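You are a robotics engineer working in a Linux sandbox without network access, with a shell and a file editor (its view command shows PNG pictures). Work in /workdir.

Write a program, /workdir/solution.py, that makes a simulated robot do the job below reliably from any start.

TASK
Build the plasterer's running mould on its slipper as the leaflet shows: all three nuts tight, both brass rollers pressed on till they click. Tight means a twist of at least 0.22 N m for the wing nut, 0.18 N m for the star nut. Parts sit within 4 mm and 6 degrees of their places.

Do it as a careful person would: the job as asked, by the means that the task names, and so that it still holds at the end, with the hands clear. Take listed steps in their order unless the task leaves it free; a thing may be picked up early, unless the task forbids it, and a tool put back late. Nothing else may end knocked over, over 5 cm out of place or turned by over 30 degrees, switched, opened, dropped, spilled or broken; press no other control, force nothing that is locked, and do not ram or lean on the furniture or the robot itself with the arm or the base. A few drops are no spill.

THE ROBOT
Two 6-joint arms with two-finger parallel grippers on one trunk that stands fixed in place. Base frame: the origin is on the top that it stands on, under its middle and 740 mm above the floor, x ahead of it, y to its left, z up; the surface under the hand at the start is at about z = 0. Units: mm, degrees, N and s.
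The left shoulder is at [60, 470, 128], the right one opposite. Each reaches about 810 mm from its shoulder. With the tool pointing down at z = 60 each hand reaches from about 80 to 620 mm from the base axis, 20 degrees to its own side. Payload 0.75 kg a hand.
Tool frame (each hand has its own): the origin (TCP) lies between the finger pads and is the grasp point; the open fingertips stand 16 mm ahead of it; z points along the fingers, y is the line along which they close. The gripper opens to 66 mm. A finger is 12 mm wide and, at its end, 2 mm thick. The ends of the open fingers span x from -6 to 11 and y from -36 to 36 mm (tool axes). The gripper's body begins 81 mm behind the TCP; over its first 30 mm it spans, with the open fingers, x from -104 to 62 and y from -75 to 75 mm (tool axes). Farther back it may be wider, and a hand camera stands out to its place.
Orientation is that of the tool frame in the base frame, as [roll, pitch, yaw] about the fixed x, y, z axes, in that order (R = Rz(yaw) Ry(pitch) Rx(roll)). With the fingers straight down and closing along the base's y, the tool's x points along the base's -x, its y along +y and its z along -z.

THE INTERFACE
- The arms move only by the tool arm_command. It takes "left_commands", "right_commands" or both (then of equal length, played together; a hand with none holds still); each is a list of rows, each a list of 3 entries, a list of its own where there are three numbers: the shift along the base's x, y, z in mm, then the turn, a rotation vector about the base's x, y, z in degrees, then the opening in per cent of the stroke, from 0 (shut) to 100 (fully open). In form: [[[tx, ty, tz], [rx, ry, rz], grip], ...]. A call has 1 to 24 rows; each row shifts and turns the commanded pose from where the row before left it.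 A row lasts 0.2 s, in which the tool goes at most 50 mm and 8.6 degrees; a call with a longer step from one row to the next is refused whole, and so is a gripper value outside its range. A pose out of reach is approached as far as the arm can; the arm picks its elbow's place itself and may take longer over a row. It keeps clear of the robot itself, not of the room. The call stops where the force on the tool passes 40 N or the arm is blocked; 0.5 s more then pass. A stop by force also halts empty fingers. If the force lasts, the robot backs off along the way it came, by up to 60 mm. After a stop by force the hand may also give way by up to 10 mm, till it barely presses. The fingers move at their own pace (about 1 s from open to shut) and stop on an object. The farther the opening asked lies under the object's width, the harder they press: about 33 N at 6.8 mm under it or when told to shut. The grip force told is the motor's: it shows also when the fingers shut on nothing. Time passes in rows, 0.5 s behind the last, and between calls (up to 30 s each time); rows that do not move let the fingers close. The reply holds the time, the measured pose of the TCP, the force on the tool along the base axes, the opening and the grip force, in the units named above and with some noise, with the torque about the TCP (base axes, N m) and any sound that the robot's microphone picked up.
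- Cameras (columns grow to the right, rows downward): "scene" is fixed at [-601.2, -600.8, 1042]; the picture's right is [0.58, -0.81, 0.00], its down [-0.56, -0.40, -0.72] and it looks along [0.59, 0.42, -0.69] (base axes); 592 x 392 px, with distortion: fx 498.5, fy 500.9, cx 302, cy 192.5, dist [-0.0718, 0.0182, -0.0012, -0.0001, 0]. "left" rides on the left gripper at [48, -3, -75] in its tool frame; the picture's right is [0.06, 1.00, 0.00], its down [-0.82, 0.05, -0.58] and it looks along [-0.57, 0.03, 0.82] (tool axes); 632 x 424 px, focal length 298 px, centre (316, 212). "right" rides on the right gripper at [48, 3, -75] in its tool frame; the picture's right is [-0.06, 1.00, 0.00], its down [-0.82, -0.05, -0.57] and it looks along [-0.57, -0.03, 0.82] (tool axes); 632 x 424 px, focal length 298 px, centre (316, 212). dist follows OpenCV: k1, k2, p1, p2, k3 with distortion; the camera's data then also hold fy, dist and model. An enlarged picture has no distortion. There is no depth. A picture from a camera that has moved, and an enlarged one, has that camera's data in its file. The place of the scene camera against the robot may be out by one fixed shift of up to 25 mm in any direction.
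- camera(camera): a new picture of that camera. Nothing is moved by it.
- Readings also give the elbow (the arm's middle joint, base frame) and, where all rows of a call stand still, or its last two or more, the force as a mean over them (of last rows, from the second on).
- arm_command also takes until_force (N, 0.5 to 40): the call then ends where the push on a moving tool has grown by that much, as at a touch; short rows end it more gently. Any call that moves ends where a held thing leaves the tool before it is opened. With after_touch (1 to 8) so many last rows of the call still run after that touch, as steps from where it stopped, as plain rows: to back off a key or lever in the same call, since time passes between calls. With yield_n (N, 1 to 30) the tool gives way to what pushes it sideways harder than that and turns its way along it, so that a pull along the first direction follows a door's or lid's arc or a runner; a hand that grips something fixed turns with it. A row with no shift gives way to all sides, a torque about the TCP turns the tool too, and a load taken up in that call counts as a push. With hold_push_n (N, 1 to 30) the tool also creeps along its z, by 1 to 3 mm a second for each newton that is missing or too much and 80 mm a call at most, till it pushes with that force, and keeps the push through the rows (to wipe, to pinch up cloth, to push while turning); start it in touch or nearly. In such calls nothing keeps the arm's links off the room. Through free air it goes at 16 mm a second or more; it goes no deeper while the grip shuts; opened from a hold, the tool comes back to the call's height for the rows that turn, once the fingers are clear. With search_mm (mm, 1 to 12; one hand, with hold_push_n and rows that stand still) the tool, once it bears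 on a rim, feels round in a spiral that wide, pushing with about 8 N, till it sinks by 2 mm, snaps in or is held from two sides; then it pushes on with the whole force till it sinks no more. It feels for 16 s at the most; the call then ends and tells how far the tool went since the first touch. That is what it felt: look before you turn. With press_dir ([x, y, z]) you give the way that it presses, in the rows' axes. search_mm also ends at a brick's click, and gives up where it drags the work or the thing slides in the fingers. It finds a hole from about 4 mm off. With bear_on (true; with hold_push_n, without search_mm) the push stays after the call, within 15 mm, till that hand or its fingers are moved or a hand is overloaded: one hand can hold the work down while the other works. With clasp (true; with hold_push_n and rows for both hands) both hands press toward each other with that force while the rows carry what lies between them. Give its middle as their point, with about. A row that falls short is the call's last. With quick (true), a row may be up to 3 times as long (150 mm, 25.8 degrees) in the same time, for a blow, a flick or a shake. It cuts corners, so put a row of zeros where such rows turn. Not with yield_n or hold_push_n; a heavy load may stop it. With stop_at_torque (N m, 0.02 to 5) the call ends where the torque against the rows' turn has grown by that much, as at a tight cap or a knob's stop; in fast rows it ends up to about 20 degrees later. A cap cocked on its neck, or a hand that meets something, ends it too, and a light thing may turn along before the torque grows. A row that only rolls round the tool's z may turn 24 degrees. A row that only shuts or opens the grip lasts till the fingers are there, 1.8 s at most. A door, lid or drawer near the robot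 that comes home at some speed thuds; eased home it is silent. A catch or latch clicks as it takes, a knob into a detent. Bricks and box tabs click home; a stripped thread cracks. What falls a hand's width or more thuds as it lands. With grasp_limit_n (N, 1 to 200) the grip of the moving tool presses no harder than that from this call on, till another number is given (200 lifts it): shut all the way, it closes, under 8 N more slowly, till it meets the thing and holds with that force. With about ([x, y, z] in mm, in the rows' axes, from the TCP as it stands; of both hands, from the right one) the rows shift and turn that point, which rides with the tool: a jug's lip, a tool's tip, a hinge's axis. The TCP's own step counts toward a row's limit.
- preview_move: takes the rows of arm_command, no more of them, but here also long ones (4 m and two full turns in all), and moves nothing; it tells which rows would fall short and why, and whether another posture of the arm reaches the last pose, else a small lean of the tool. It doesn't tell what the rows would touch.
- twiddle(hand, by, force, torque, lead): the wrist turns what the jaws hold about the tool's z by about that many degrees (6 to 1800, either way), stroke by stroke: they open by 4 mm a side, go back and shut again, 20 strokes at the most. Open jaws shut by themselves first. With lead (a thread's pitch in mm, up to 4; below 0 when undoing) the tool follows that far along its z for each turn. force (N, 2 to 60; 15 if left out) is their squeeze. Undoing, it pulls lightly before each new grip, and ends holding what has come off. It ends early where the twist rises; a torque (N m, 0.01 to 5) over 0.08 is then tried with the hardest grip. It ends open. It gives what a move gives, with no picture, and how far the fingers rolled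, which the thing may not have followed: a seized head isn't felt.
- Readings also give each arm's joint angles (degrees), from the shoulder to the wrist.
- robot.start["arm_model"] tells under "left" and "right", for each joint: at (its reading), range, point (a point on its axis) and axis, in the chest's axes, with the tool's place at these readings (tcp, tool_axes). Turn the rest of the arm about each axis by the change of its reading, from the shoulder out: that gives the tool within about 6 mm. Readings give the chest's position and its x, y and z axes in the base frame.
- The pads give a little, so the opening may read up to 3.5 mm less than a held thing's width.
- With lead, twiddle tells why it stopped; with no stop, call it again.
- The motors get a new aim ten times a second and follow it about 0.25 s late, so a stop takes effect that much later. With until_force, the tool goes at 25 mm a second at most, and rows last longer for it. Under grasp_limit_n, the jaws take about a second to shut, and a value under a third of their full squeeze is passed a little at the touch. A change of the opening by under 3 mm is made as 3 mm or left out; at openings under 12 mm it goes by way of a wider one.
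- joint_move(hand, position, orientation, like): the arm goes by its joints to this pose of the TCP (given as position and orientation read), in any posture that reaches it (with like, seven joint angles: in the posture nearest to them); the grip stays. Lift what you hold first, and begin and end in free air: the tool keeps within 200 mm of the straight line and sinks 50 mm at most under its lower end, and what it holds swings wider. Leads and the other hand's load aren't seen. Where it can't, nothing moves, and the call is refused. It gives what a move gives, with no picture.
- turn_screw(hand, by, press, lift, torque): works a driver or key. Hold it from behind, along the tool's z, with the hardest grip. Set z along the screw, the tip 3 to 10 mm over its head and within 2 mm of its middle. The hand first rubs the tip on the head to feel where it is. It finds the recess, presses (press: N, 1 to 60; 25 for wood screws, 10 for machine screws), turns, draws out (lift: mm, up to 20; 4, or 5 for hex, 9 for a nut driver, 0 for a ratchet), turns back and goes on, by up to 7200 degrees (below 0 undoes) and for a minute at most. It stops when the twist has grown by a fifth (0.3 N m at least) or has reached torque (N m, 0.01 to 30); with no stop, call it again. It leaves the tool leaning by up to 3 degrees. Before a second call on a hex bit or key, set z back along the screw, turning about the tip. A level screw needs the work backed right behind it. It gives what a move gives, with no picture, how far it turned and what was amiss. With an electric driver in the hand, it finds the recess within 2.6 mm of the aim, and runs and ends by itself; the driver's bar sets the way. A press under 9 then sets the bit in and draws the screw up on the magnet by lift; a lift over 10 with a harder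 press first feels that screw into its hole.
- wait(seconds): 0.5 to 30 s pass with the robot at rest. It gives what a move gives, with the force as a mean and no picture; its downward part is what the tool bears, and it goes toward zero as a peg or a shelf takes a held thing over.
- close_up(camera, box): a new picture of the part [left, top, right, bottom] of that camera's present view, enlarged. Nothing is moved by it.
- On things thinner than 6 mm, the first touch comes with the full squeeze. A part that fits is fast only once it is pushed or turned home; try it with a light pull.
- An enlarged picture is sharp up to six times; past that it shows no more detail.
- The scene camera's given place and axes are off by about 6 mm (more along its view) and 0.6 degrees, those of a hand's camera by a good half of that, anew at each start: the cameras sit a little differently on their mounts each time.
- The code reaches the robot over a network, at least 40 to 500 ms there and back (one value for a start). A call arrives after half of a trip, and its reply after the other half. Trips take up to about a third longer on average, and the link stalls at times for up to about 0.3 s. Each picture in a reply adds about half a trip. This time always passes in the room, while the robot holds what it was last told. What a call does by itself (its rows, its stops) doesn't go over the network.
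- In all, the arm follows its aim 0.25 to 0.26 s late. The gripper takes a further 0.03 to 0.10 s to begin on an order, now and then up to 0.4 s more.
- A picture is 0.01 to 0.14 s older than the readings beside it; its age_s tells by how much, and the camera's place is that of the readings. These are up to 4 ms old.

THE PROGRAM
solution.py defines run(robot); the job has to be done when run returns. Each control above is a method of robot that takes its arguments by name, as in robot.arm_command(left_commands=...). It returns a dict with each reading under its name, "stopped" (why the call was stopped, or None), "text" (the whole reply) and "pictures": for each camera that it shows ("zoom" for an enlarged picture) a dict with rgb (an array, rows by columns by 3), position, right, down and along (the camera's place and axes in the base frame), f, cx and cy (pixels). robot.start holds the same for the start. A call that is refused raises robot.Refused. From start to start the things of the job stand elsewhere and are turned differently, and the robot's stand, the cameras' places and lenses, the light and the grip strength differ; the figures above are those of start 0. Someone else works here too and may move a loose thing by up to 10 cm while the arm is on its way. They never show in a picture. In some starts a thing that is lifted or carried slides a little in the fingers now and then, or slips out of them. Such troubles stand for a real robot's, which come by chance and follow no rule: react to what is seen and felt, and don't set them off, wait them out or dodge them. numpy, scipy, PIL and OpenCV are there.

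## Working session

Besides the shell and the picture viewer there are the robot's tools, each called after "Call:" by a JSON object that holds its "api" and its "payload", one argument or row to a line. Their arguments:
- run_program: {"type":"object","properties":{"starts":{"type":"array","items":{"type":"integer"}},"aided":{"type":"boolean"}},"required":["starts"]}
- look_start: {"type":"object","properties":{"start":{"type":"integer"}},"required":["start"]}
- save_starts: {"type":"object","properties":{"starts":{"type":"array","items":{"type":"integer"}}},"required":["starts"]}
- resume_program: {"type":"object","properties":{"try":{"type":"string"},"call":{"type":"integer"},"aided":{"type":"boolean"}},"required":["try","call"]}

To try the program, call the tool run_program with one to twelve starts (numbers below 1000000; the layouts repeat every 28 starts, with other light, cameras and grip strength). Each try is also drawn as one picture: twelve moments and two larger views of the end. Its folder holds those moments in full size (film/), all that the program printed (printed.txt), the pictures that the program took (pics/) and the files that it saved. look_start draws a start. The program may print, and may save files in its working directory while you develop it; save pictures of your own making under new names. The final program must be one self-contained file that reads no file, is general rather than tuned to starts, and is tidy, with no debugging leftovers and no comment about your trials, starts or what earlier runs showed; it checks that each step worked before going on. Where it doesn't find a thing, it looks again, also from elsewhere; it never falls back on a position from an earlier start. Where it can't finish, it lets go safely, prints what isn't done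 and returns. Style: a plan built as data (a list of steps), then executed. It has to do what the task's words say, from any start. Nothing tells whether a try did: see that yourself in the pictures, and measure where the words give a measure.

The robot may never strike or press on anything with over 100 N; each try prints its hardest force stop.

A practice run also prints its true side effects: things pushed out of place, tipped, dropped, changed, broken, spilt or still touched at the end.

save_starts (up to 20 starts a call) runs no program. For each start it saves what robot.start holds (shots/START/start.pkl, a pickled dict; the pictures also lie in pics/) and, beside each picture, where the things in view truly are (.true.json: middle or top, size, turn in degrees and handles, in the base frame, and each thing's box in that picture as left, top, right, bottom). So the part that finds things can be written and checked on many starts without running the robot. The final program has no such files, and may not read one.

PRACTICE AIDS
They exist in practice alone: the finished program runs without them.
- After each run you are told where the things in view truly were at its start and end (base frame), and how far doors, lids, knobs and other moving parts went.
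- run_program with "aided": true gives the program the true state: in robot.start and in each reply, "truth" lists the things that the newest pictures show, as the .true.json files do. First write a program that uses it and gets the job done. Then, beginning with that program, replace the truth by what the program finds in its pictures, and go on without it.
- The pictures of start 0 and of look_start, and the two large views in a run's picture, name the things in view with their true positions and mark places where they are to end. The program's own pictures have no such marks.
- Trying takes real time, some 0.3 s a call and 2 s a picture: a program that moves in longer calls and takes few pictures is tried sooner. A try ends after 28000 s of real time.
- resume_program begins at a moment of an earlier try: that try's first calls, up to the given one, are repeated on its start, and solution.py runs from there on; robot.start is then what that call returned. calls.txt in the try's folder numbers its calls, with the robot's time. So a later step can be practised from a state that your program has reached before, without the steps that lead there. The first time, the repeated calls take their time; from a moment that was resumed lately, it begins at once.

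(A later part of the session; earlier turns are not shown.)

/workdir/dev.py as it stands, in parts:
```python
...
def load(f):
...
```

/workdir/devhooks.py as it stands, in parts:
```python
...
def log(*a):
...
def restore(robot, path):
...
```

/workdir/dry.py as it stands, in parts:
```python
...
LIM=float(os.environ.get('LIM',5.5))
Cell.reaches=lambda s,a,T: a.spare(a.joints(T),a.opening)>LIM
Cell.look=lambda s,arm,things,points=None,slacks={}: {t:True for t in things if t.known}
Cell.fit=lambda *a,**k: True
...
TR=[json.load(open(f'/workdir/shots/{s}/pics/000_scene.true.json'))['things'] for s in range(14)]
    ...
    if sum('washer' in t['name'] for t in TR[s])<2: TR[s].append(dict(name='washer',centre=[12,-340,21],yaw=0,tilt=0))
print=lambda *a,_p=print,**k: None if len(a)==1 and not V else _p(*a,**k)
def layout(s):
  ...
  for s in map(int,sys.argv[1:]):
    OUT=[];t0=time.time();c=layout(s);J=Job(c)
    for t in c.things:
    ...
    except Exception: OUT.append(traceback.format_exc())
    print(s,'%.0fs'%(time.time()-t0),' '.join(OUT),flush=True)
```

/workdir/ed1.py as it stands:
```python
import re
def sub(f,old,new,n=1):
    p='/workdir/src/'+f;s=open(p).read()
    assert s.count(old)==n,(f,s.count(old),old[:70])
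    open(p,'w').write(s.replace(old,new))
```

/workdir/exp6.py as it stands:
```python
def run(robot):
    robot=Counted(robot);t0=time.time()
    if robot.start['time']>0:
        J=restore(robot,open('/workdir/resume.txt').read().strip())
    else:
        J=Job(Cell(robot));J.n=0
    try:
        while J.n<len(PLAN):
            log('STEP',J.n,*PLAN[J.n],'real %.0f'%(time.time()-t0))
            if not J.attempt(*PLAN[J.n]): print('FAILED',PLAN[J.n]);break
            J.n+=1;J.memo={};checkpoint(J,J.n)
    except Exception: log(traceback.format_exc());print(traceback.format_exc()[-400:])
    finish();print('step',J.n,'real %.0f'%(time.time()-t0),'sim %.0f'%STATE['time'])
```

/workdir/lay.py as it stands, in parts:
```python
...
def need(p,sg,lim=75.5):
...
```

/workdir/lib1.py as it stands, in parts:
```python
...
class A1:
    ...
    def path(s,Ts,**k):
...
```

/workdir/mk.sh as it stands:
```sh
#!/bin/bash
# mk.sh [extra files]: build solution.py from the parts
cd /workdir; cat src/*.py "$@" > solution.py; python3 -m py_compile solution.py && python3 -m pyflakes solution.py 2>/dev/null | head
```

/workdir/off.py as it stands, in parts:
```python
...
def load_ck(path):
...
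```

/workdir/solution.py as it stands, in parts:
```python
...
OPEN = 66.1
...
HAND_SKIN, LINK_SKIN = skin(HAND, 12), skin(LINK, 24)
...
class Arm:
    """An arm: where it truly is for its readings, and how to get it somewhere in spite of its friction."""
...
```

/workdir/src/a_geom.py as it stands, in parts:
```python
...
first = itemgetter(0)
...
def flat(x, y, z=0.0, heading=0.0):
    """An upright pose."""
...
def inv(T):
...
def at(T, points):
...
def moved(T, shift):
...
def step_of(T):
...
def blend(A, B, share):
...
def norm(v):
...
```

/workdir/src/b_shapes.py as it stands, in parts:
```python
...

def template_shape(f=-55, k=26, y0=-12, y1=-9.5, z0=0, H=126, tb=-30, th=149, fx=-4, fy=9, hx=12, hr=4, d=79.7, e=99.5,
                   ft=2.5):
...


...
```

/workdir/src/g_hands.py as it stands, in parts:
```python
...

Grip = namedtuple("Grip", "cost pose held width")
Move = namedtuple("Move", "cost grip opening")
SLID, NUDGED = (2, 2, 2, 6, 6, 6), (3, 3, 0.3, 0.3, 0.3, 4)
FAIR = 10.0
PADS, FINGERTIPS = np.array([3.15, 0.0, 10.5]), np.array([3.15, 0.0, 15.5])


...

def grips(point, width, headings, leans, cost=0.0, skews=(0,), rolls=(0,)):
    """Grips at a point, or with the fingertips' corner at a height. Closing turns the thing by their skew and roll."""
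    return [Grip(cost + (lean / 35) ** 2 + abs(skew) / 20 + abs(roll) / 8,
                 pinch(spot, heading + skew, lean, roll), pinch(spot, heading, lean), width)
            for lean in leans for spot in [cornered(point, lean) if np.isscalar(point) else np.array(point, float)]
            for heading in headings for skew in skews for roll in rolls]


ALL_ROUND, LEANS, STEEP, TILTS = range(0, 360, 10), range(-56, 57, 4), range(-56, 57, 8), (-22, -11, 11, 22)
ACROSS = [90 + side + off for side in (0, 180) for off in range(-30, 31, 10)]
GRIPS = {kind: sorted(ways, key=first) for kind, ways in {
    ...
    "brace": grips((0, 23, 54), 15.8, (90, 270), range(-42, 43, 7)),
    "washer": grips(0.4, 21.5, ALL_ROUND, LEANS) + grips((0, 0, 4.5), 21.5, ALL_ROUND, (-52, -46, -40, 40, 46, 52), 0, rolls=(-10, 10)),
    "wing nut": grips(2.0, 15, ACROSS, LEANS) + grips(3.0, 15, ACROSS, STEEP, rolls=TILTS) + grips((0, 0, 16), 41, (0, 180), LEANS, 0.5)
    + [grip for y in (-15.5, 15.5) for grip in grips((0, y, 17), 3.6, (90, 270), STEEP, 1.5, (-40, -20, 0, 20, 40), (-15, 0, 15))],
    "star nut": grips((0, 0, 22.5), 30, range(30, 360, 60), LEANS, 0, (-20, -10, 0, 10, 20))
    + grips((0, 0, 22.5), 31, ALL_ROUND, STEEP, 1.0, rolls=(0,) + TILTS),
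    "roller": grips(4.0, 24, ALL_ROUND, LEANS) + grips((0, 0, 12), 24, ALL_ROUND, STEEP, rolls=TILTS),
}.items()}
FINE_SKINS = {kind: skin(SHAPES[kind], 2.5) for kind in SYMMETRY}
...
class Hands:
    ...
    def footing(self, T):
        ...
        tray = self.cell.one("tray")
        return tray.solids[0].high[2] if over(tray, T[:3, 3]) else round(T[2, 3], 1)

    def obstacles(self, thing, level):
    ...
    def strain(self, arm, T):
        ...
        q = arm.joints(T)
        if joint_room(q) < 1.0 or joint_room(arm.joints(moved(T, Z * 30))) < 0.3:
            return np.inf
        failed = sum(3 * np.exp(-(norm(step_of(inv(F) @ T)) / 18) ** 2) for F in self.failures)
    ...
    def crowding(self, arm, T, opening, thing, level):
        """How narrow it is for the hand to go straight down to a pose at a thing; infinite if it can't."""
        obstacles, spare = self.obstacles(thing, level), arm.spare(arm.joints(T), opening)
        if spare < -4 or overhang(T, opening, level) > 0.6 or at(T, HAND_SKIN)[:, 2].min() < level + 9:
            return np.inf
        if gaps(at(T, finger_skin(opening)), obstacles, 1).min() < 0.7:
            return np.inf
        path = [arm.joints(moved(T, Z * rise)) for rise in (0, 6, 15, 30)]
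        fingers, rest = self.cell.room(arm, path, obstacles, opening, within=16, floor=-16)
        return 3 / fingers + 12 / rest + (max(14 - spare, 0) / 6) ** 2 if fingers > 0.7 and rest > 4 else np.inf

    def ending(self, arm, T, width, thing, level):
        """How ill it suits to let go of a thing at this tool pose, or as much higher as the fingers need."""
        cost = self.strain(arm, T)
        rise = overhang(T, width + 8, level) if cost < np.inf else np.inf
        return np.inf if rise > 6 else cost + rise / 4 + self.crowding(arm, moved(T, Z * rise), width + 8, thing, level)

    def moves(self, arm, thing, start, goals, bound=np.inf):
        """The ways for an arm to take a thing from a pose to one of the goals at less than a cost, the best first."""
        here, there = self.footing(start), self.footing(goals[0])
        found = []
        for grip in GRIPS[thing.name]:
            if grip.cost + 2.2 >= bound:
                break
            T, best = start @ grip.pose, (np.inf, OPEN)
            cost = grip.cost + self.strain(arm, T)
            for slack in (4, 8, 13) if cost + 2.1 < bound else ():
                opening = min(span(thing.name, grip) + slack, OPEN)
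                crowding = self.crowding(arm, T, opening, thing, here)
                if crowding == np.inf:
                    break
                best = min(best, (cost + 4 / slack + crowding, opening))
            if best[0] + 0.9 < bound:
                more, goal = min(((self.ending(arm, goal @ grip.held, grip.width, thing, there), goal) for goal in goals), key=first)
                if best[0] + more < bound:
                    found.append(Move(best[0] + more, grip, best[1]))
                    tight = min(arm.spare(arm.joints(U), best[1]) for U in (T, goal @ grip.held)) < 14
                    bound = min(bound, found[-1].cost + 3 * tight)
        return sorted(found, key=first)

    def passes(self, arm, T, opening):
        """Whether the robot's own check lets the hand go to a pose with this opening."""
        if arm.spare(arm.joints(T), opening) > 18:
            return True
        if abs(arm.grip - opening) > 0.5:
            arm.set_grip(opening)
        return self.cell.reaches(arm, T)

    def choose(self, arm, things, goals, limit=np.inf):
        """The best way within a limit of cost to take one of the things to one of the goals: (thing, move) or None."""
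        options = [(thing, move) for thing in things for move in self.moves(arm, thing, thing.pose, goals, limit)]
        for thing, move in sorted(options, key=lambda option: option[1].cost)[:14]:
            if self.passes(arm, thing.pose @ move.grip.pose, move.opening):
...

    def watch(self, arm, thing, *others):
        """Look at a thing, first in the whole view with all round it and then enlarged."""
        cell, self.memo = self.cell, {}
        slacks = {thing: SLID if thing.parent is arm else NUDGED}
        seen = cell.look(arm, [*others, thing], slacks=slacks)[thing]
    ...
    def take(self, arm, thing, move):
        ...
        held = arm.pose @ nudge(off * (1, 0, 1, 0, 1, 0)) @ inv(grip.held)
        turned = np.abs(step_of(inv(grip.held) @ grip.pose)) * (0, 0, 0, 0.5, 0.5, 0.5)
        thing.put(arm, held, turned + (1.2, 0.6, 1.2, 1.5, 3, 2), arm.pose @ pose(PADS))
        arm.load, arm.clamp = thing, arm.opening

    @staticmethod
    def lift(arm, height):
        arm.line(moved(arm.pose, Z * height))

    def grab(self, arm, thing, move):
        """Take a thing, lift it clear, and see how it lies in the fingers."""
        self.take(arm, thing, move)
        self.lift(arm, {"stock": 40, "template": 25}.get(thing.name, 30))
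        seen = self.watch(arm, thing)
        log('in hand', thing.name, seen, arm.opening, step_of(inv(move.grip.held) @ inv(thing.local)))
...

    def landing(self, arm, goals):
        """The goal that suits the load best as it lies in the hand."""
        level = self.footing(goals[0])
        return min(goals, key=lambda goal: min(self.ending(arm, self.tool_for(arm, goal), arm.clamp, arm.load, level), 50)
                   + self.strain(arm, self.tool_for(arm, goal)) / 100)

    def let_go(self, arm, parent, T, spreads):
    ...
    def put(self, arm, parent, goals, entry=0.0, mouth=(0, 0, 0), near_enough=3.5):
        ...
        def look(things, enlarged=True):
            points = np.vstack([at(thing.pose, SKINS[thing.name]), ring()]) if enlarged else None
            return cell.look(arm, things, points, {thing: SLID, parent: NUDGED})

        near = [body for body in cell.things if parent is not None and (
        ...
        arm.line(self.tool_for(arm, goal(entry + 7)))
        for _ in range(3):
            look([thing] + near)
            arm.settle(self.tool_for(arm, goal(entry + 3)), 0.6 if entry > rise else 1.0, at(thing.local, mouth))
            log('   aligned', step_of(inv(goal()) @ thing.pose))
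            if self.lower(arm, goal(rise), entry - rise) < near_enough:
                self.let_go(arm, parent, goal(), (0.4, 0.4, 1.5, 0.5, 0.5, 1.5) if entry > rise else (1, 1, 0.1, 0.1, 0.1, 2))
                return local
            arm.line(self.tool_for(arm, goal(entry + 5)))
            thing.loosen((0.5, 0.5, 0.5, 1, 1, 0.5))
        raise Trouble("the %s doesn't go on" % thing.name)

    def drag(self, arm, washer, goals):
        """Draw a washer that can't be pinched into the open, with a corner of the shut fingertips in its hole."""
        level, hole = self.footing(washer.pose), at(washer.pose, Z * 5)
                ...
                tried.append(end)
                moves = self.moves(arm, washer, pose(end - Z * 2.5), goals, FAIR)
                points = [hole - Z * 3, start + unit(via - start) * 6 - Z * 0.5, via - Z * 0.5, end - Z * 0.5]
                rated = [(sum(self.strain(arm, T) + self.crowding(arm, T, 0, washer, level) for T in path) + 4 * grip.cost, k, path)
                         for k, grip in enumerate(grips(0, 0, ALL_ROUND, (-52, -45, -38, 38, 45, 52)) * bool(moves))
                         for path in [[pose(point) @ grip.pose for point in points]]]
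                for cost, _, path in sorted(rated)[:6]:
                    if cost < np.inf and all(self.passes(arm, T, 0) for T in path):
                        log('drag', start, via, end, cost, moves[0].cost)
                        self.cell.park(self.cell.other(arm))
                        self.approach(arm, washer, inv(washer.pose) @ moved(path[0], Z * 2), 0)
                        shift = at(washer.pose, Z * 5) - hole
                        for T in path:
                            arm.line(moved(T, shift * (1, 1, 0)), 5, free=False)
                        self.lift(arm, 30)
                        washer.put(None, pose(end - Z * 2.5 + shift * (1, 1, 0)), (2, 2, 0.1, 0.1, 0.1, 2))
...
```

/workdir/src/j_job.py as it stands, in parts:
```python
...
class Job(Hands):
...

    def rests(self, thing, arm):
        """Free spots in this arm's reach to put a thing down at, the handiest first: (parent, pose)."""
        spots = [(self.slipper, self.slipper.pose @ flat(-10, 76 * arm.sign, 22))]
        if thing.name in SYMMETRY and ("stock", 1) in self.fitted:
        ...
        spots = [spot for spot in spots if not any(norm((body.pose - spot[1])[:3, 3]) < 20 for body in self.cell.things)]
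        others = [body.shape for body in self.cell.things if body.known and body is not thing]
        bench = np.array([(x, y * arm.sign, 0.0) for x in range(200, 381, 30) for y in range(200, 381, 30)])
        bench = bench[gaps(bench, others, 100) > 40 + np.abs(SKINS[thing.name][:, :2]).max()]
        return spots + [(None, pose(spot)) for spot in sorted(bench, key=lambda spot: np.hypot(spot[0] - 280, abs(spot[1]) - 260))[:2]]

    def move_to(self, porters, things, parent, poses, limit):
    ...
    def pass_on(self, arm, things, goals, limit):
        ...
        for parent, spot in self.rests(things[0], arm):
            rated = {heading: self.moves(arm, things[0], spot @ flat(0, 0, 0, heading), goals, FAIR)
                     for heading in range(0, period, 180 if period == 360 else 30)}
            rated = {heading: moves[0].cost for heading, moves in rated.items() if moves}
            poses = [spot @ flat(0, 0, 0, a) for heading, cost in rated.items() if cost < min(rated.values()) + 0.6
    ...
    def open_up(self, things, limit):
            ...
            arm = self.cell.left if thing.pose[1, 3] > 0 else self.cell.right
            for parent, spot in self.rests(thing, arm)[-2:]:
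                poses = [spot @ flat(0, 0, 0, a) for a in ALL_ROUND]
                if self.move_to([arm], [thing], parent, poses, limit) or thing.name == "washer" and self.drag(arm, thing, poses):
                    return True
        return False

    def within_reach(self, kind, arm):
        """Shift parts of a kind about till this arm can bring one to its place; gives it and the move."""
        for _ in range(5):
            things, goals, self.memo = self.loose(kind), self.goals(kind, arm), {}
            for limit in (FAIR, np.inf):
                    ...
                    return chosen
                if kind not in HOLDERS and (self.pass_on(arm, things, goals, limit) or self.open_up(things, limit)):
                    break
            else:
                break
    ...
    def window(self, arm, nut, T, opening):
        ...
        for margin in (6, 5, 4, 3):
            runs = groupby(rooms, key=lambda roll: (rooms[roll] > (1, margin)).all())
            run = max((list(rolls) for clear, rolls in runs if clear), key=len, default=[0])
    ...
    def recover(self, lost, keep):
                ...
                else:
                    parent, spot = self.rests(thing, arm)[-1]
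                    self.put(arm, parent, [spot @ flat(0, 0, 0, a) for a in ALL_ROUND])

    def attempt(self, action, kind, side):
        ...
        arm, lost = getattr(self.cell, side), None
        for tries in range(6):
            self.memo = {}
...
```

```bash
cd /workdir && cat > ed3.py <<'P'
from ed1 import sub
F='g_hands.py'
sub(F,'''Grip = namedtuple("Grip", "cost pose held width")
Move = namedtuple("Move", "cost grip opening")
SLID, NUDGED = (2, 2, 2, 6, 6, 6), (3, 3, 0.3, 0.3, 0.3, 4)
FAIR = 10.0
PADS, FINGERTIPS = np.array([3.15, 0.0, 10.5]), np.array([3.15, 0.0, 15.5])
''','''Grip = namedtuple("Grip", "cost pose held width play")
Move = namedtuple("Move", "cost grip opening")
NUDGED = (3, 3, 0.3, 0.3, 0.3, 4)
FAIR = 10.0


def slid(thing):
    """How far a thing may slide and turn in the fingers: mostly down, and about the line through the pads."""
    return (1.2, 0.7, 5, 6, 6, 6) if thing.name in SYMMETRY else (1.2, 0.7, 5, 1, 6, 1)
''')
sub(F,'''def grips(point, width, headings, leans, cost=0.0, skews=(0,), rolls=(0,)):
    """Grips at a point, or with the fingertips' corner at a height. Closing turns the thing by their skew and roll."""
    return [Grip(cost + (lean / 35) ** 2 + abs(skew) / 20 + abs(roll) / 8,
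                 pinch(spot, heading + skew, lean, roll), pinch(spot, heading, lean), width)
''','''def grips(point, width, headings, leans, cost=0.0, skews=(0,), rolls=(0,), stays=0.0):
    """Grips at a point, or with the fingertips' corner at a height.
    Closing turns the thing by their skew, and by their roll but for a share that stays."""
    return [Grip(cost + (lean / 35) ** 2 + abs(skew) / 20 + abs(roll) / 8, pinch(spot, heading + skew, lean, roll),
                 pinch(spot, heading, lean, stays * roll), width, np.array([0, 0, 0, abs(roll), 0, abs(skew)]) / 2)
''')
sub(F,'''ACROSS = [90''','''SLANTED, STRETCHED = np.outer((1, -1), range(28, 57, 4)).ravel(), np.outer((1, -1), np.arange(44, 63, 1.5)).ravel()
ACROSS = [90''')
sub(F,'''    "washer": grips(0.4, 21.5, ALL_ROUND, LEANS) + grips((0, 0, 4.5), 21.5, ALL_ROUND, (-52, -46, -40, 40, 46, 52), 0, rolls=(-10, 10)),
''','''    "washer": grips(0.4, 21.5, ALL_ROUND, LEANS) + grips(1.6, 21.5, ALL_ROUND, LEANS, 0.3)
    + grips((0, 0, 5.6), 21.5, ALL_ROUND, SLANTED, 0.5, rolls=range(-24, 25, 8), stays=0.8),
''')
sub(F,'''    + grips((0, 0, 22.5), 31, ALL_ROUND, STEEP, 1.0, rolls=(0,) + TILTS),
    "roller": grips(4.0, 24, ALL_ROUND, LEANS) + grips((0, 0, 12), 24, ALL_ROUND, STEEP, rolls=TILTS),
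''','''    + grips((0, 0, 22.5), 31, ALL_ROUND, STEEP, 1.0, rolls=(0,) + TILTS) + grips(19.0, 31, ALL_ROUND, STRETCHED, 1.5),
    "roller": grips(4.0, 24, ALL_ROUND, LEANS) + grips((0, 0, 12), 24, ALL_ROUND, STEEP, rolls=TILTS)
    + grips(10.0, 24, ALL_ROUND, STRETCHED, 1.0),
''')
sub(F,'''        return tray.solids[0].high[2] if over(tray, T[:3, 3]) else round(T[2, 3], 1)
''','''        return tray.solids[0].high[2] if over(tray, T[:3, 3]) else round(T[2, 3] + 1.2 * (T[2, 3] > 100), 1)
''')
sub(F,'''        if joint_room(q) < 1.0 or joint_room(arm.joints(moved(T, Z * 30))) < 0.3:
''','''        if joint_room(q) < 0.4 or joint_room(arm.joints(moved(T, Z * 30))) < 0.2:
''')
sub(F,'''        obstacles, spare = self.obstacles(thing, level), arm.spare(arm.joints(T), opening)
        if spare < -4 or overhang(T, opening, level) > 0.6 or at(T, HAND_SKIN)[:, 2].min() < level + 9:
            return np.inf
''','''        obstacles, above = self.obstacles(thing, level), at(T, HAND_SKIN)[:, 2].min() - min(level, 22)
        if above < 5 or overhang(T, opening, level) > 0.6 or arm.spare(arm.joints(T), opening) < -9:
            return np.inf
''')
sub(F,'''        fingers, rest = self.cell.room(arm, path, obstacles, opening, within=16, floor=-16)
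        return 3 / fingers + 12 / rest + (max(14 - spare, 0) / 6) ** 2 if fingers > 0.7 and rest > 4 else np.inf
''','''        fingers, rest, _ = self.cell.room(arm, path, obstacles, opening, within=16, floor=-16)
        return 3 / fingers + 12 / rest + (max(12 - above, 0) / 4) ** 2 if fingers > 0.7 and rest > 4 else np.inf

    @remembered
    def hindrance(self, arm, T, opening):
        """How near the robot's own check comes to keeping the hand from a pose; infinite if it does."""
        if arm.spare(arm.joints(T), opening) > 22:
            return 0.0
        if abs(arm.opening - opening) > 5:
            arm.set_grip(opening)
        inwards = T[:3, 1] * np.sign(T[:3, 1] @ (arm.shoulder - T[:3, 3]))
        T = moved(T, inwards * (opening - arm.opening) / 2)
        for rise, margin, cost in ((0, 0.7, np.inf), (22, 0, np.inf), (0, 3, 4.0), (0, 6, 1.5)):
            if not self.cell.reaches(arm, moved(T, Z * rise), margin):
                return cost
        return 0.0
''')
s=open('/workdir/src/'+F).read()
a=s.index('    def ending(self');b=s.index('    def watch(self')
s=s[:a]+'''    def ending(self, arm, T, width, thing, level):
        """How ill it suits to let go of a thing at this tool pose, or as much higher as the fingers need."""
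        cost = self.strain(arm, T)
        rise = overhang(T, width + 8, level) if cost < np.inf else np.inf
        if rise > 6 or arm.spare(arm.joints(T), width + 8) < 16:
            return np.inf
        return cost + rise / 4 + self.crowding(arm, moved(T, Z * rise), width + 8, thing, level)

    def best_move(self, arm, thing, start, goals, bound=np.inf):
        """The best way for an arm to take a thing from a pose to one of the goals at less than a cost, or None."""
        here, there, best = self.footing(start), self.footing(goals[0]), None
        in_reach = all(norm(T[:3, 3] - arm.shoulder) < 800 for T in (start, goals[0]))
        for grip in GRIPS[thing.name] if in_reach else ():
            if grip.cost + 2.2 >= bound:
                break
            T, ways = start @ grip.pose, []
            cost = grip.cost + self.strain(arm, T)
            for slack in (4, 8, 13) if cost + 2.1 < bound else ():
                opening = min(span(thing.name, grip) + slack, OPEN)
                crowding = self.crowding(arm, T, opening, thing, here)
                if crowding == np.inf:
                    break
                ways.append(Move(cost + 4 / slack + crowding, grip, opening))
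            if ways and min(way.cost for way in ways) + 0.9 < bound:
                more = min(self.ending(arm, goal @ grip.held, grip.width, thing, there) for goal in goals)
                for way in ways:
                    hindrance = self.hindrance(arm, T, way.opening) if way.cost + more < bound else 0.0
                    if way.cost + more + hindrance < bound:
                        best = way._replace(cost=way.cost + more + hindrance)
                        bound = best.cost
                    if hindrance > 0:
                        break
        return best

    def choose(self, arm, things, goals, limit=np.inf):
        """The best way within a limit of cost to take one of the things to one of the goals: (thing, move) or None."""
        best = None
        for thing in sorted(things, key=lambda thing: -thing.pose[0, 3]):
            move = self.best_move(arm, thing, thing.pose, goals, limit)
            if move:
                best, limit = (thing, move), move.cost
        return best

'''+s[b:]
open('/workdir/src/'+F,'w').write(s)
sub(F,'slacks = {thing: SLID if thing.parent is arm else NUDGED}','slacks = {thing: slid(thing) if thing is arm.load else NUDGED}')
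sub(F,'''        arm.set_grip(opening)
        cell.travel(arm, moved(thing.pose @ local, hover))
        arm.pause()
        if not self.watch(arm, thing, *cell.landmarks(thing)):
            self.failures.append(thing.pose @ local)
            raise Trouble("the %s isn't where it was" % thing.name, thing)
''','''        arm.set_grip(opening or 18)
        cell.travel(arm, moved(thing.pose @ local, hover))
        arm.pause()
        seen = self.watch(arm, thing, *cell.landmarks(thing))
        if not seen:
            self.failures.append(thing.pose @ local)
            raise Trouble("the %s isn't where it was" % thing.name, thing)
        if not opening:
            arm.set_grip(0)
''')
sub(F,'''        turned = np.abs(step_of(inv(grip.held) @ grip.pose)) * (0, 0, 0, 0.5, 0.5, 0.5)
        thing.put(arm, held, turned + (1.2, 0.6, 1.2, 1.5, 3, 2), arm.pose @ pose(PADS))
''','''        thing.put(arm, held, grip.play + (0.8, 0.4, 0.8, 1, 1.2, 2), arm.pose @ pose(PADS))
        thing.loosen((0, 0, 0, 0, 0, 6 * (thing.name in SYMMETRY)))
''')
sub(F,'''    def landing(self, arm, goals):
        """The goal that suits the load best as it lies in the hand."""
        level = self.footing(goals[0])
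        return min(goals, key=lambda goal: min(self.ending(arm, self.tool_for(arm, goal), arm.clamp, arm.load, level), 50)
                   + self.strain(arm, self.tool_for(arm, goal)) / 100)
''','''    def cramped(self, arm, goal):
        """Whether the hand can't bring its load to a goal, as that now lies in the fingers."""
        T, level = self.tool_for(arm, goal), self.footing(goal)
        rise = overhang(T, arm.clamp + 8, level)
        q = arm.joints(moved(T, Z * rise))
        fingers, rest, _ = self.cell.room(arm, [q], self.obstacles(arm.load, level), arm.clamp + 4, within=8, floor=-2)
        return rise > 10 or joint_room(q) < -0.2 or fingers < -0.5 or rest < 3

    def landing(self, arm, goals):
        """The goal that suits the load best as it lies in the hand."""
        def cost(goal):
            T = self.tool_for(arm, goal)
            return min(self.ending(arm, T, arm.clamp, arm.load, self.footing(goal)), 50) + min(self.strain(arm, T), 50) / 100

        self.memo = {}
        for goal in sorted(goals, key=cost):
            if not self.cramped(arm, goal):
                return goal
        raise Trouble("there is no room to put the %s down" % arm.load.name)
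''')
sub(F,'''            return cell.look(arm, things, points, {thing: SLID, parent: NUDGED})
''','''            seen, self.memo = cell.look(arm, things, points, {thing: slid(thing), parent: NUDGED}), {}
            if self.cramped(arm, goal()):
                raise Trouble("the %s lies badly in the fingers" % thing.name)
            return seen
''')
sub(F,'''        for _ in range(3):
            look([thing] + near)
            arm.settle(self.tool_for(arm, goal(entry + 3)), 0.6 if entry > rise else 1.0, at(thing.local, mouth))
            log('   aligned', step_of(inv(goal()) @ thing.pose))
            if self.lower(arm, goal(rise), entry - rise) < near_enough:
''','''        for deeper in (0, 0, 1.7, -1.7, 3.4, -3.4):
            look([thing] + near)
            aside = deeper * unit((thing.pose - arm.camera.pose)[:3, 3] * (1, 1, 0))
            arm.settle(self.tool_for(arm, moved(goal(entry + 3), aside)), 0.6 if entry > rise else 1.0, at(thing.local, mouth))
            log('   aligned', deeper, step_of(inv(goal()) @ thing.pose))
            if self.lower(arm, moved(goal(rise), aside), entry - rise) < near_enough:
''')
sub(F,'''            thing.loosen((0.5, 0.5, 0.5, 1, 1, 0.5))
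''','''            thing.loosen(np.multiply(slid(thing), 0.3), arm.pivot())
''')
sub(F,'''                moves = self.moves(arm, washer, pose(end - Z * 2.5), goals, FAIR)
''','''                move = self.best_move(arm, washer, pose(end - Z * 2.5), goals, FAIR)
''')
sub(F,'(-52, -45, -38, 38, 45, 52)) * bool(moves))','(-52, -45, -38, 38, 45, 52)) * bool(move))')
sub(F,'''                for cost, _, path in sorted(rated)[:6]:
                    if cost < np.inf and all(self.passes(arm, T, 0) for T in path):
                        log('drag', start, via, end, cost, moves[0].cost)
''','''                for cost, _, path in sorted(rated)[:12]:
                    if cost < np.inf and all(self.hindrance(arm, T, 0) < np.inf for T in path):
                        log('drag', start, via, end, cost, move.cost)
''')
sub(F,'''                        for T in path:
                            arm.line(moved(T, shift * (1, 1, 0)), 5, free=False)
''','''                        for T in path:
                            self.creep(arm, moved(T, shift * (1, 1, 0)))
''')
sub(F,'''    def drag(self, arm, washer, goals):
''','''    @staticmethod
    def creep(arm, T):
        """Go to a pose in short steps that sink little, so as to press only lightly on what the fingers rest on."""
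        for left in range(int(norm((T - arm.pose)[:3, 3]) / 3.5) + 1, 0, -1):
            step = blend(arm.pose, T, 1 / left)
            arm.line(moved(step, Z * max(arm.pose[2, 3] - 2.5 - step[2, 3], 0)), 5, free=False)

    def drag(self, arm, washer, goals):
''')
F='j_job.py'
sub(F,'''            rated = {heading: self.moves(arm, things[0], spot @ flat(0, 0, 0, heading), goals, FAIR)
''','''            rated = {heading: self.best_move(arm, things[0], spot @ flat(0, 0, 0, heading), goals, FAIR)
''')
sub(F,'rated = {heading: moves[0].cost for heading, moves in rated.items() if moves}','rated = {heading: move.cost for heading, move in rated.items() if move}')
sub(F,'''    def within_reach(self, kind, arm):
        """Shift parts of a kind about till this arm can bring one to its place; gives it and the move."""
        for _ in range(5):
''','''    def neighbours(self, things):
        """The other loose parts that lie close to some things."""
        return [body for body in self.cell.things if body.name in PAIRED + ("star nut",) and body.known and body.parent is None
                and body not in things and any(gaps(thing.pose[None, :3, 3], [body.shape], 70) < 70 for thing in things)]

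    def within_reach(self, kind, arm):
        """Shift parts of a kind about till this arm can bring one to its place; gives it and the move."""
        for _ in range(7):
''')
sub(F,'''                if kind not in HOLDERS and (self.pass_on(arm, things, goals, limit) or self.open_up(things, limit)):
''','''                if kind not in HOLDERS and (self.pass_on(arm, things, goals, limit) or self.open_up(things, limit)
                                            or self.open_up(self.neighbours(things), limit)):
''')
sub(F,'(rooms[roll] > (1, margin)).all()','(rooms[roll][:2] > (1, margin)).all()')
sub(F,'''                    parent, spot = self.rests(thing, arm)[-1]
                    self.put(arm, parent, [spot @ flat(0, 0, 0, a) for a in ALL_ROUND])
''','''                    self.put(arm, None, [spot @ flat(0, 0, 0, a) for spot in self.free_spots(thing, arm)[:6] for a in ALL_ROUND])
''')
sub(F,'''    def rests(self, thing, arm):
        """Free spots in this arm's reach to put a thing down at, the handiest first: (parent, pose)."""
''','''    def free_spots(self, thing, arm):
        """Spots of the bench in this arm's reach with room for a thing, the handiest first."""
        others = [body.shape for body in self.cell.things if body.known and body is not thing]
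        bench = np.array([(x, y * arm.sign, 0.0) for x in range(200, 381, 30) for y in range(200, 381, 30)])
        bench = bench[gaps(bench, others, 100) > 40 + np.abs(SKINS[thing.name][:, :2]).max()]
        return [pose(spot) for spot in sorted(bench, key=lambda spot: np.hypot(spot[0] - 280, abs(spot[1]) - 260))]

    def rests(self, thing, arm):
        """Where to put a thing down for this arm: on the work, which both arms reach, or on the bench; (parent, pose)."""
''')
sub(F,'''        others = [body.shape for body in self.cell.things if body.known and body is not thing]
        bench = np.array([(x, y * arm.sign, 0.0) for x in range(200, 381, 30) for y in range(200, 381, 30)])
        bench = bench[gaps(bench, others, 100) > 40 + np.abs(SKINS[thing.name][:, :2]).max()]
        return spots + [(None, pose(spot)) for spot in sorted(bench, key=lambda spot: np.hypot(spot[0] - 280, abs(spot[1]) - 260))[:2]]
''','''        return spots + [(None, spot) for spot in self.free_spots(thing, arm)[:2]]
''')
sub(F,'''            for parent, spot in self.rests(thing, arm)[-2:]:
                poses = [spot @ flat(0, 0, 0, a) for a in ALL_ROUND]
                if self.move_to([arm], [thing], parent, poses, limit) or thing.name == "washer" and self.drag(arm, thing, poses):
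''','''            for spot in self.free_spots(thing, arm)[:2]:
                poses = [spot @ flat(0, 0, 0, a) for a in ALL_ROUND]
                if self.move_to([arm], [thing], None, poses, limit) or thing.name == "washer" and self.drag(arm, thing, poses):
''')
sub(F,'for tries in range(6):','for tries in range(8):')
P
python3 ed3.py && ./mk.sh devhooks.py exp6.py; grep -n "SLID\|passes\|\.moves(" src/*.py
```

```text
(no output)
```

```bash
cd /workdir && python3 - <<'P'
from ed1 import sub
sub('g_hands.py','[:, 2].min() - min(level, 22)','[:, 2].min() - level')
s=open('dry.py').read()
s=s.replace("Cell.reaches=lambda s,a,T: a.spare(a.joints(T),a.opening)>LIM\n","""_s=open('t33.py').read();exec(_s[_s.index('Ts,op='):_s.index("if __name__")].replace(';print((al/np.diag(Ki)).std())',''))
NP=[0]
def reaches(s,a,T,m=1.5):
    q=a.joints(T);sp=a.spare(q,a.opening)
    if sp>16.5+m: return True
    NP[0]+=1
    if a.side=='right':
        U=forward(sh,q)[0];f,r=feat(U,a.opening);k=np.exp(-((F-f)**2).sum(-1)/2/l**2)*400
        if np.sqrt(max(400-k@Ki@k,0))<6 and U[2,3]<45: return margin(U,a.opening)>m
    return sp>LIM+m-1.5
Cell.reaches=reaches
""")
s=s.replace("print(s,'%.0fs'%(time.time()-t0),","print(s,'%.0fs'%(time.time()-t0),'np',NP[0],").replace("OUT=[];t0","NP[0]=0;OUT=[];t0")
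open('dry.py','w').write(s)
P
(timeout 560 python3 dry.py 0 1 2 3 4 5 6 > o0.txt 2>&1 &  timeout 560 python3 dry.py 7 8 9 10 11 12 13 > o1.txt 2>&1; wait); cat o0.txt o1.txt
```

```text
0 95s np 339 [r brac>198,72,22 3.1] stoc 2.5 brac 2.5 brac 2.6 wash 5.1 [r wash>250,-3,146 7.4] wash 2.8 wing 3.1 w192 [r wing>250,-3,146 3.0] wing 2.6 w192 temp 3.0 star 4.5 w336 roll 3.0 press 1.3 [l roll>250,-3,146 4.1] roll 2.6 press 1.3
1 70s np 136 [l brac>197,71,22 5.4] stoc 2.5 brac 2.4 brac 2.6 wash 3.7 [r wash>249,-4,146 3.9] wash 2.8 wing 3.2 w192 [r wing>249,-4,146 2.9] wing 2.6 w192 temp 3.0 star 4.0 w336 roll 3.6 press 1.3 [l roll>249,-4,146 6.6] roll 2.6 press 1.3
2 72s np 68 [r brac>197,68,22 2.9] stoc 2.5 brac 2.4 brac 2.6 wash 5.4 [r wash>250,-7,146 6.3] wash 2.8 wing 2.9 w192 [r wing>250,-7,146 3.2] wing 2.6 w192 temp 3.0 star 4.3 w336 roll 3.2 press 1.3 [l roll>250,-7,146 4.2] roll 2.6 press 1.3
3 123s np 187 [r brac>197,71,22 2.9] stoc 2.5 brac 2.5 brac 2.6 wash 3.7 [DRAG 29,-340>29,-316>34,-307 12 3.8] [r wash>250,-4,146 3.9] wash 2.8 wing 3.1 w192 [r wing>250,-4,146 4.4] wing 2.6 w192 temp 3.0 star 3.3 w336 roll 2.7 press 1.3 [l roll>250,-4,146 4.3] roll 2.6 press 1.3
4 137s np 453 [r brac>198,72,22 2.9] stoc 2.5 brac 2.4 brac 2.6 wash 3.5 [DRAG 28,-341>31,-335>44,-313 11 3.4] [r wash>250,-3,146 3.8] wash 2.8 wing 3.0 w192 [r wing>250,-3,146 2.7] wing 2.6 w192 temp 3.0 star 6.8 w336 roll 2.7 press 1.3 [l roll>250,-3,146 3.3] roll 2.6 press 1.3
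7 115s np 404 [r brac>198,71,22 2.9] stoc 2.5 brac 2.7 brac 2.6 wash 7.3 [DRAG 12,-279>16,-283>38,-296 12 3.5] [r wash>250,-4,146 3.7] wash 2.8 wing 3.1 w192 [r wing>250,-4,146 4.4] wing 2.6 w192 temp 3.0 star 3.1 w336 roll 2.7 press 1.3 [l roll>250,-4,146 5.5] roll 2.6 press 1.3
8 76s np 230 nt:leaflet [r brac>197,72,22 2.9] stoc 2.5 brac 2.5 brac 2.6 wash 4.7 [r wash>250,-3,146 7.2] wash 2.8 wing 3.0 w192 [r wing>250,-3,146 3.1] wing 2.6 w192 temp 3.0 star 6.2 w336 roll 2.7 press 1.3 [l roll>250,-3,146 6.7] roll 2.6 press 1.3
9 91s np 203 [r brac>198,72,22 2.9] stoc 2.5 brac 2.5 brac 2.6 wash 3.3 [r wash>250,-3,146 7.2] wash 2.8 wing 3.0 w192 [r wing>250,-3,146 4.4] wing 2.6 w192 temp 3.0 star 5.8 w336 roll 2.8 press 1.3 [l roll>250,-3,146 3.9] roll 2.6 press 1.3
10 121s np 135 [r brac>194,63,22 2.9] stoc 2.5 brac 2.5 brac 2.6 wash 3.8 [DRAG 12,-318>21,-308>30,-303 11 3.4] [r wash>249,-9,146 3.8] wash 2.8 wing 3.1 w198 [r wing>249,-9,146 3.1] wing 2.6 w189 temp 3.0 star 3.0 w336 roll 2.7 press 1.4 roll 8.2 press 1.3
11 81s np 84 [r brac>198,72,22 2.9] stoc 2.5 brac 2.5 brac 2.6 wash 5.6 [r wash>250,-3,146 5.8] wash 2.8 wing 3.0 w192 [r wing>250,-3,146 3.4] wing 2.6 w192 temp 3.0 star 3.4 w336 roll 2.8 press 1.3 [l roll>250,-3,146 3.6] roll 2.6 press 1.3
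```

```bash
cd /workdir && cat > t37.py <<'P'
exec(open('off.py').read())
import time
J=load_ck('runs/031_start57/ck_0890.pkl');c=J.cell;J.memo={}
Cell.reaches=lambda s,a,T,m=0: True
Arm.set_grip=lambda s,w:None
arm=c.left;w=J.loose('roller')[0];print(w.pose[:3,3])
parent,spot=J.rests(w,c.right)[0];poses=[spot@flat(0,0,0,a) for a in ALL_ROUND]
P0=w.local.copy()
for d in ((0,0),(-5,0),(-10,0),(-15,0),(-20,0),(-30,0),(0,-40),(0,40),(0,100),(10,150),(0,-100)):
    w.local=moved(P0,np.r_[d,0]);J.memo={};t0=time.time()
    m=J.best_move(arm,w,w.pose,poses)
    if m:
        T=w.pose@m.grip.pose;q=arm.joints(T);print(w.pose[:2,3],'%.1f'%m.cost,'open %.0f'%m.opening,q,T[:3,2],T[:3,0],'hand %.0f'%at(T,HAND_SKIN)[:,2].min(),'%.1fs'%(time.time()-t0))
    else: print(w.pose[:2,3],None)
P
python3 t37.py; python3 - <<'P'
s=open('/workdir/exp6.py').read()
s=s.replace("J=restore(robot,open('/workdir/resume.txt').read().strip())","""def far(p):
            c=pickle.load(open(p,'rb'))[0].cell
            return sum(norm((a.read-reading(robot.start,a.side))[:3,3]) for a in c.arms)
        J=restore(robot,min(open('/workdir/resume.txt').read().split(),key=far))""")
open('/workdir/exp6.py','w').write(s)
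P
ls runs/031_start62/ck* runs/031_start57/ck* | tr '\n' ' '
```

```text
[-39.78 195.96   0.  ]
[-39.78 195.96] 8.3 open 37 [-75.62  10.18 144.75 -69.24  57.52 152.86] [-0.79 -0.21 -0.58] [ 0.56  0.15 -0.81] hand 13 0.6s
[-44.78 195.96] 11.4 open 37 [-75.27  12.19 145.09 -71.92  59.66 156.36] [-0.81 -0.22 -0.54] [ 0.52  0.14 -0.84] hand 8 0.5s
[-49.78 195.96] None
[-54.78 195.96] None
[-59.78 195.96] None
[-69.78 195.96] None
[-39.78 155.96] None
[-39.78 235.96] 6.6 open 37 [-74.2    5.57 152.55 -68.57  54.91 155.9 ] [-0.76 -0.21 -0.62] [ 0.59  0.16 -0.79] hand 11 0.9s
[-39.78 295.96] 5.9 open 37 [-75.12   1.87 153.36 -49.52  59.43 155.91] [-0.74  0.06 -0.67] [ 0.67 -0.06 -0.74] hand 18 0.5s
[-29.78 345.96] None
[-39.78  95.96] None
runs/031_start57/ck_0034.pkl runs/031_start57/ck_0056.pkl runs/031_start57/ck_0095.pkl runs/031_start57/ck_0126.pkl runs/031_start57/ck_0161.pkl runs/031_start57/ck_0198.pkl runs/031_start57/ck_0233.pkl runs/031_start57/ck_0294.pkl runs/031_start57/ck_0331.pkl runs/031_start57/ck_0463.pkl runs/031_start57/ck_0528.pkl runs/031_start57/ck_0679.pkl runs/031_start57/ck_0710.pkl runs/031_start57/ck_0741.pkl runs/031_start57/ck_0846.pkl runs/031_start57/ck_0876.pkl runs/031_start57/ck_0890.pkl runs/031_start62/ck_0031.pkl runs/031_start62/ck_0051.pkl runs/031_start62/ck_0078.pkl runs/031_start62/ck_0107.pkl runs/031_start62/ck_0136.pkl runs/031_start62/ck_0180.pkl runs/031_start62/ck_0218.pkl 
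```

```bash
cd /workdir && cat > t38.py <<'P'
src=open('dry.py').read();exec(src[:src.index("if __name__")].replace("print=lambda","_pp=lambda"))
P=[(t['centre'][0],t['centre'][1],'R' if 'roller' in t['name'] else 'S') for T in TR for t in T if 'roller' in t['name'] or 'star' in t['name']]
print(sorted([(round(x),round(y),k) for x,y,k in P]))
c=layout(1);J=Job(c);arm=c.left
for t in c.things:
    if t.name in ('roller','star nut','brace'): t.placed=False
c.one('slipper').put(None,flat(200,-3),np.zeros(6));c.one('stock').placed=False;c.one('template').placed=False
kind=sys.argv[1];w=c.one(kind);poses=[flat(290,230,0,a) for a in ALL_ROUND]
xs=range(-80,41,10);print('    ',*['%3d'%x for x in xs])
for y in range(400,59,-20):
    row=[]
    for x in xs:
        w.put(None,flat(x,y),np.zeros(6));J.memo={k:v for k,v in J.memo.items() if len(k)>2}
        if gaps(at(w.pose,SKINS[kind]),[TRUNK],5).min()<1: row.append('  #');continue
        m=J.best_move(arm,w,w.pose,poses);row.append('%3d'%m.cost if m else '  .')
    print('%4d'%y,*row,flush=True)
P
(timeout 500 python3 t38.py roller > o0.txt 2>&1 & timeout 500 python3 t38.py "star nut" > o1.txt 2>&1; wait); cat o0.txt; tail -n +2 o1.txt
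```

```text
Traceback (most recent call last):
  File "/workdir/t38.py", line 1, in <module>
    src=open('dry.py').read();exec(src[:src.index("if __name__")].replace("print=lambda","_pp=lambda"))
                              ~~~~^^^^^^^^^^^^^^^^^^^^^^^^^^^^^^^^^^^^^^^^^^^^^^^^^^^^^^^^^^^^^^^^^^^^^
  File "<string>", line 17
    _s=open('t33.py').read();exec(_s[_s.index('Ts,op='):_s.index("
                                                                 ^
SyntaxError: unterminated string literal (detected at line 17)
  File "/workdir/t38.py", line 1, in <module>
    src=open('dry.py').read();exec(src[:src.index("if __name__")].replace("print=lambda","_pp=lambda"))
                              ~~~~^^^^^^^^^^^^^^^^^^^^^^^^^^^^^^^^^^^^^^^^^^^^^^^^^^^^^^^^^^^^^^^^^^^^^
  File "<string>", line 17
    _s=open('t33.py').read();exec(_s[_s.index('Ts,op='):_s.index("
                                                                 ^
SyntaxError: unterminated string literal (detected at line 17)
```

```bash
cd /workdir && sed -i 's/src.index("if __name__")/src.rindex("if __name__")/' t38.py && (timeout 500 python3 t38.py roller > o0.txt 2>&1 & timeout 500 python3 t38.py "star nut" > o1.txt 2>&1; wait); cat o0.txt; tail -n +2 o1.txt
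```

```text
[(-37, 208, 'S'), (-36, 197, 'R'), (-18, 130, 'R'), (-14, 219, 'R'), (-13, 189, 'R'), (-5, 228, 'S'), (-2, 285, 'R'), (5, 329, 'S'), (7, 129, 'R'), (12, 208, 'R'), (12, 298, 'S'), (22, 157, 'R'), (27, 252, 'S'), (31, 179, 'R'), (31, 327, 'S'), (32, 148, 'R'), (37, 264, 'S'), (41, 281, 'S'), (43, 166, 'R'), (51, 312, 'S'), (53, 220, 'R'), (67, 316, 'S'), (68, 345, 'S'), (69, 199, 'R'), (75, 92, 'R'), (76, 143, 'R'), (76, 209, 'S'), (87, 237, 'R'), (99, 267, 'R'), (101, 123, 'R'), (113, 199, 'R'), (113, 250, 'S'), (115, 124, 'R'), (115, 202, 'R'), (120, 224, 'R'), (121, 198, 'R'), (127, 255, 'R'), (136, 157, 'R'), (142, 264, 'R'), (155, 153, 'R'), (167, 393, 'S'), (173, 240, 'R')]
     -80 -70 -60 -50 -40 -30 -20 -10   0  10  20  30  40
 400   .   .   .   .   .   #   #   #   #   #   #   #   #
 380   .   .   .   .   .   .   #   #   #   #   #   #   #
 360   .   .   .   .   .   .   .   .   .   .   .   #   #
 340   .   .   .   .   .   .   .   8   7   7   7   7   8
 320   .   .   .   .   .   8   5   4   4   3   3   3   3
 300   .   .  14  11   7   5   4   4   3   3   3   3   3
 280   .   .   9   7   5   5   4   4   3   3   3   3   3
 260   .   .   7   6   5   4   4   4   3   3   3   3   3
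 240   .   .   9   6   5   5   4   4   3   3   3   3   3
 220   .   .   .   7   5   5   4   4   4   3   3   3   3
 200   .   .   .   9   6   5   4   4   4   3   3   3   3
 180   .   .   .   .   7   5   5   5   4   4   3   3   3
 160   .   .   .   .   9   7   5   5   4   4   3   3   3
 140   .   .   .   .   .   7   6   5   5   4   4   3   3
 120   .   .   .   .   .   9   7   5   5   4   4   3   3
 100   .   .   .   .   .   .   7   6   5   5   4   4   3
  80   .   .   .   .   .   .  10   7   6   5   5   4   4
  60   .   .   .   .   .   .   .   .   #   .   9   5   4
     -80 -70 -60 -50 -40 -30 -20 -10   0  10  20  30  40
 400   .   .   .   .   .   .   #   #   #   #   #   #   #
 380   .   .   .   .   .   .   .   .   #   #   #   #   #
 360   .   .   .   .   .   .   .   .   .   .   .   .   #
 340   .   .   .   .   .   .  12   8   9  10  10   9   7
 320   .   .   .   .  15   7   5   4   4   3   3   3   3
 300   .  15   .   8   6   5   5   4   4   4   3   3   3
 280   .  10   8   7   6   5   5   4   4   4   3   3   3
 260   .   8   7   6   6   5   5   4   4   3   3   3   3
 240   .  10   7   6   5   5   4   4   4   4   3   3   3
 220   .   .   8   6   6   5   4   4   4   4   4   3   3
 200   .   .  10   7   6   5   5   4   4   4   3   3   3
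 180   .   .   .   8   6   6   5   4   4   4   3   3   3
 160   .   .   .  10   8   6   5   5   5   4   4   3   3
 140   .   .   .   .   8   6   6   5   5   4   4   3   3
 120   .   .   .   .  10   8   6   6   5   5   4   4   3
 100   .   .   .   .   .   8   6   6   5   5   4   4   3
  80   .   .   .   .   .  11   9   7   6   5   5   4   4
  60   .   .   .   .   .   .   #   #   #   #   #   5   4
```

```bash
cd /workdir && python3 - <<'P'
s=open('/workdir/exp6.py').read()
s=s.replace("while J.n<len(PLAN):","stop=J.n+1 if robot.start['time']>0 and os.path.exists('/workdir/one.txt') else len(PLAN)\n        while J.n<stop:")
open('/workdir/exp6.py','w').write(s)
P
touch one.txt; echo /workdir/runs/031_start62/ck_0218.pkl /workdir/runs/031_start57/ck_0890.pkl > resume.txt; ./mk.sh devhooks.py exp6.py
```

```text
(no output)
```

Call:
{"api": "resume_program", "payload": {
  "try": "031_start62",
  "call": 218
}}

```text
start 62: the program ran to its end; ended at 838 s after 468 calls; force stops 0; side effects: none; picture: runs/033_start62/film.png
truly, at the start (base frame, mm): mould slipper middle [197.0, 2.0, 27.0], turned -79.0 degrees; mould stock middle [215.0, 195.0, 83.0], turned -90.0 degrees; zinc template middle [161.0, 314.0, 89.0], turned -90.0 degrees; mould brace middle [150.0, -311.0, 48.0], turned -72.0 degrees; thick washer middle [12.0, -260.0, 21.0], turned -90.0 degrees; mould brace middle [314.0, -196.0, 48.0], turned -91.0 degrees; thick washer middle [12.0, -340.0, 21.0], turned -90.0 degrees; wing nut middle [82.0, -248.0, 20.0], turned -68.0 degrees; guide roller middle [22.0, 157.0, 9.0], turned -105.0 degrees; wing nut middle [58.0, -325.0, 20.0], turned -118.0 degrees; guide roller middle [76.0, 144.0, 9.0], turned -103.0 degrees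; star nut middle [68.0, 345.0, 15.0], turned -108.0 degrees; masking tape roll middle [510.0, 450.0, 18.0], turned -90.0 degrees; leaflet middle [467.0, -26.0, 133.0], turned -95.0 degrees
truly, at the end (base frame, mm): mould slipper middle [208.0, -4.0, 27.0], turned -91.0 degrees; mould stock middle [208.0, -4.0, 83.0], turned -90.0 degrees; zinc template middle [161.0, 314.0, 89.0], turned -90.0 degrees; mould brace middle [250.0, -70.0, 70.0], turned -90.0 degrees; thick washer middle [249.0, -111.0, 37.0], turned -119.0 degrees; mould brace middle [250.0, 62.0, 70.0], turned 90.0 degrees; thick washer middle [251.0, 103.0, 37.0], turned 173.0 degrees; wing nut middle [82.0, -248.0, 20.0], turned -68.0 degrees; guide roller middle [22.0, 157.0, 9.0], turned -105.0 degrees; wing nut middle [289.0, -261.0, 12.0], turned -101.0 degrees; guide roller middle [76.0, 144.0, 9.0], turned -103.0 degrees; star nut middle [68.0, 345.0, 15.0], turned -108.0 degrees; leaflet middle [467.0, -26.0, 133.0], turned -95.0 degrees; masking tape roll middle [510.0, 450.0, 18.0], turned -90.0 degrees
step 8 real 637 sim 836
```

```bash
cd /workdir; ./ev.sh 033_start62 218 470 | grep -v preview | grep -vE "q (0\.[7-9]|1\.)" | cut -c1-130; grep -c preview_move runs/033_start62/calls.txt; grep -c "preview" runs/033_start62/log.txt
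```

```text
218 STEP 7 fit washer left real 0
395 shift right wing nut [290. -260. 0.] cost 2.8 [3.3 5.7 17.2 81 -140.4 14.3] 32
405 off [-0.1 -0.1 -0.5 -0.2 -0.4 0.4] False
409 in hand wing nut True 14.9 [0.2 0.8 0.3 2.9 1.1 -6.7]
416 aligned 0 [0.4 -0.8 2.9 0 0 0.1]
417 lower [0.3 -0.8 0.2 0. 0 0]
365
307
```

Call:
{"api": "resume_program", "payload": {
  "try": "031_start57",
  "call": 890
}}

```text
start 57: the program ran to its end; ended at 1320 s after 71 calls; force stops 0; side effects: none; picture: runs/034_start57/film.png
truly, at the start (base frame, mm): mould slipper middle [178.0, -1.0, 27.0], turned -110.0 degrees; mould stock middle [215.0, 195.0, 83.0], turned -90.0 degrees; zinc template middle [161.0, 314.0, 89.0], turned -90.0 degrees; mould brace middle [200.0, -229.0, 48.0], turned -96.0 degrees; thick washer middle [12.0, -260.0, 21.0], turned -90.0 degrees; mould brace middle [267.0, -263.0, 48.0], turned -102.0 degrees; thick washer middle [32.0, -313.0, 11.0], turned -97.0 degrees; wing nut middle [63.0, -256.0, 20.0], turned -81.0 degrees; guide roller middle [43.0, 166.0, 9.0], turned -100.0 degrees; wing nut middle [80.0, -323.0, 20.0], turned -96.0 degrees; guide roller middle [-36.0, 197.0, 9.0], turned -73.0 degrees; star nut middle [67.0, 316.0, 15.0], turned -119.0 degrees; leaflet middle [458.0, -152.0, 133.0], turned -78.0 degrees
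truly, at the end (base frame, mm): mould slipper middle [200.0, -2.0, 27.0], turned -96.0 degrees; mould stock middle [199.0, -2.0, 83.0], turned -96.0 degrees; zinc template middle [184.0, -3.0, 98.0], turned -96.0 degrees; mould brace middle [234.0, -72.0, 69.0], turned -96.0 degrees; thick washer middle [253.0, 100.0, 36.0], turned -148.0 degrees; mould brace middle [248.0, 60.0, 69.0], turned 85.0 degrees; thick washer middle [229.0, -112.0, 36.0], turned 123.0 degrees; wing nut middle [253.0, 100.0, 50.0], turned -59.0 degrees; guide roller middle [162.0, 118.0, 31.0], turned -99.0 degrees; wing nut middle [230.0, -112.0, 50.0], turned 172.0 degrees; guide roller middle [137.0, -111.0, 32.0], turned -69.0 degrees; star nut middle [211.0, -3.0, 164.0], turned -118.0 degrees; leaflet middle [458.0, -152.0, 133.0], turned -78.0 degrees; masking tape roll middle [510.0, 450.0, 18.0], turned -90.0 degrees
fit roller (right): the roller isn't where it was
step 18 real 143 sim 1320
```

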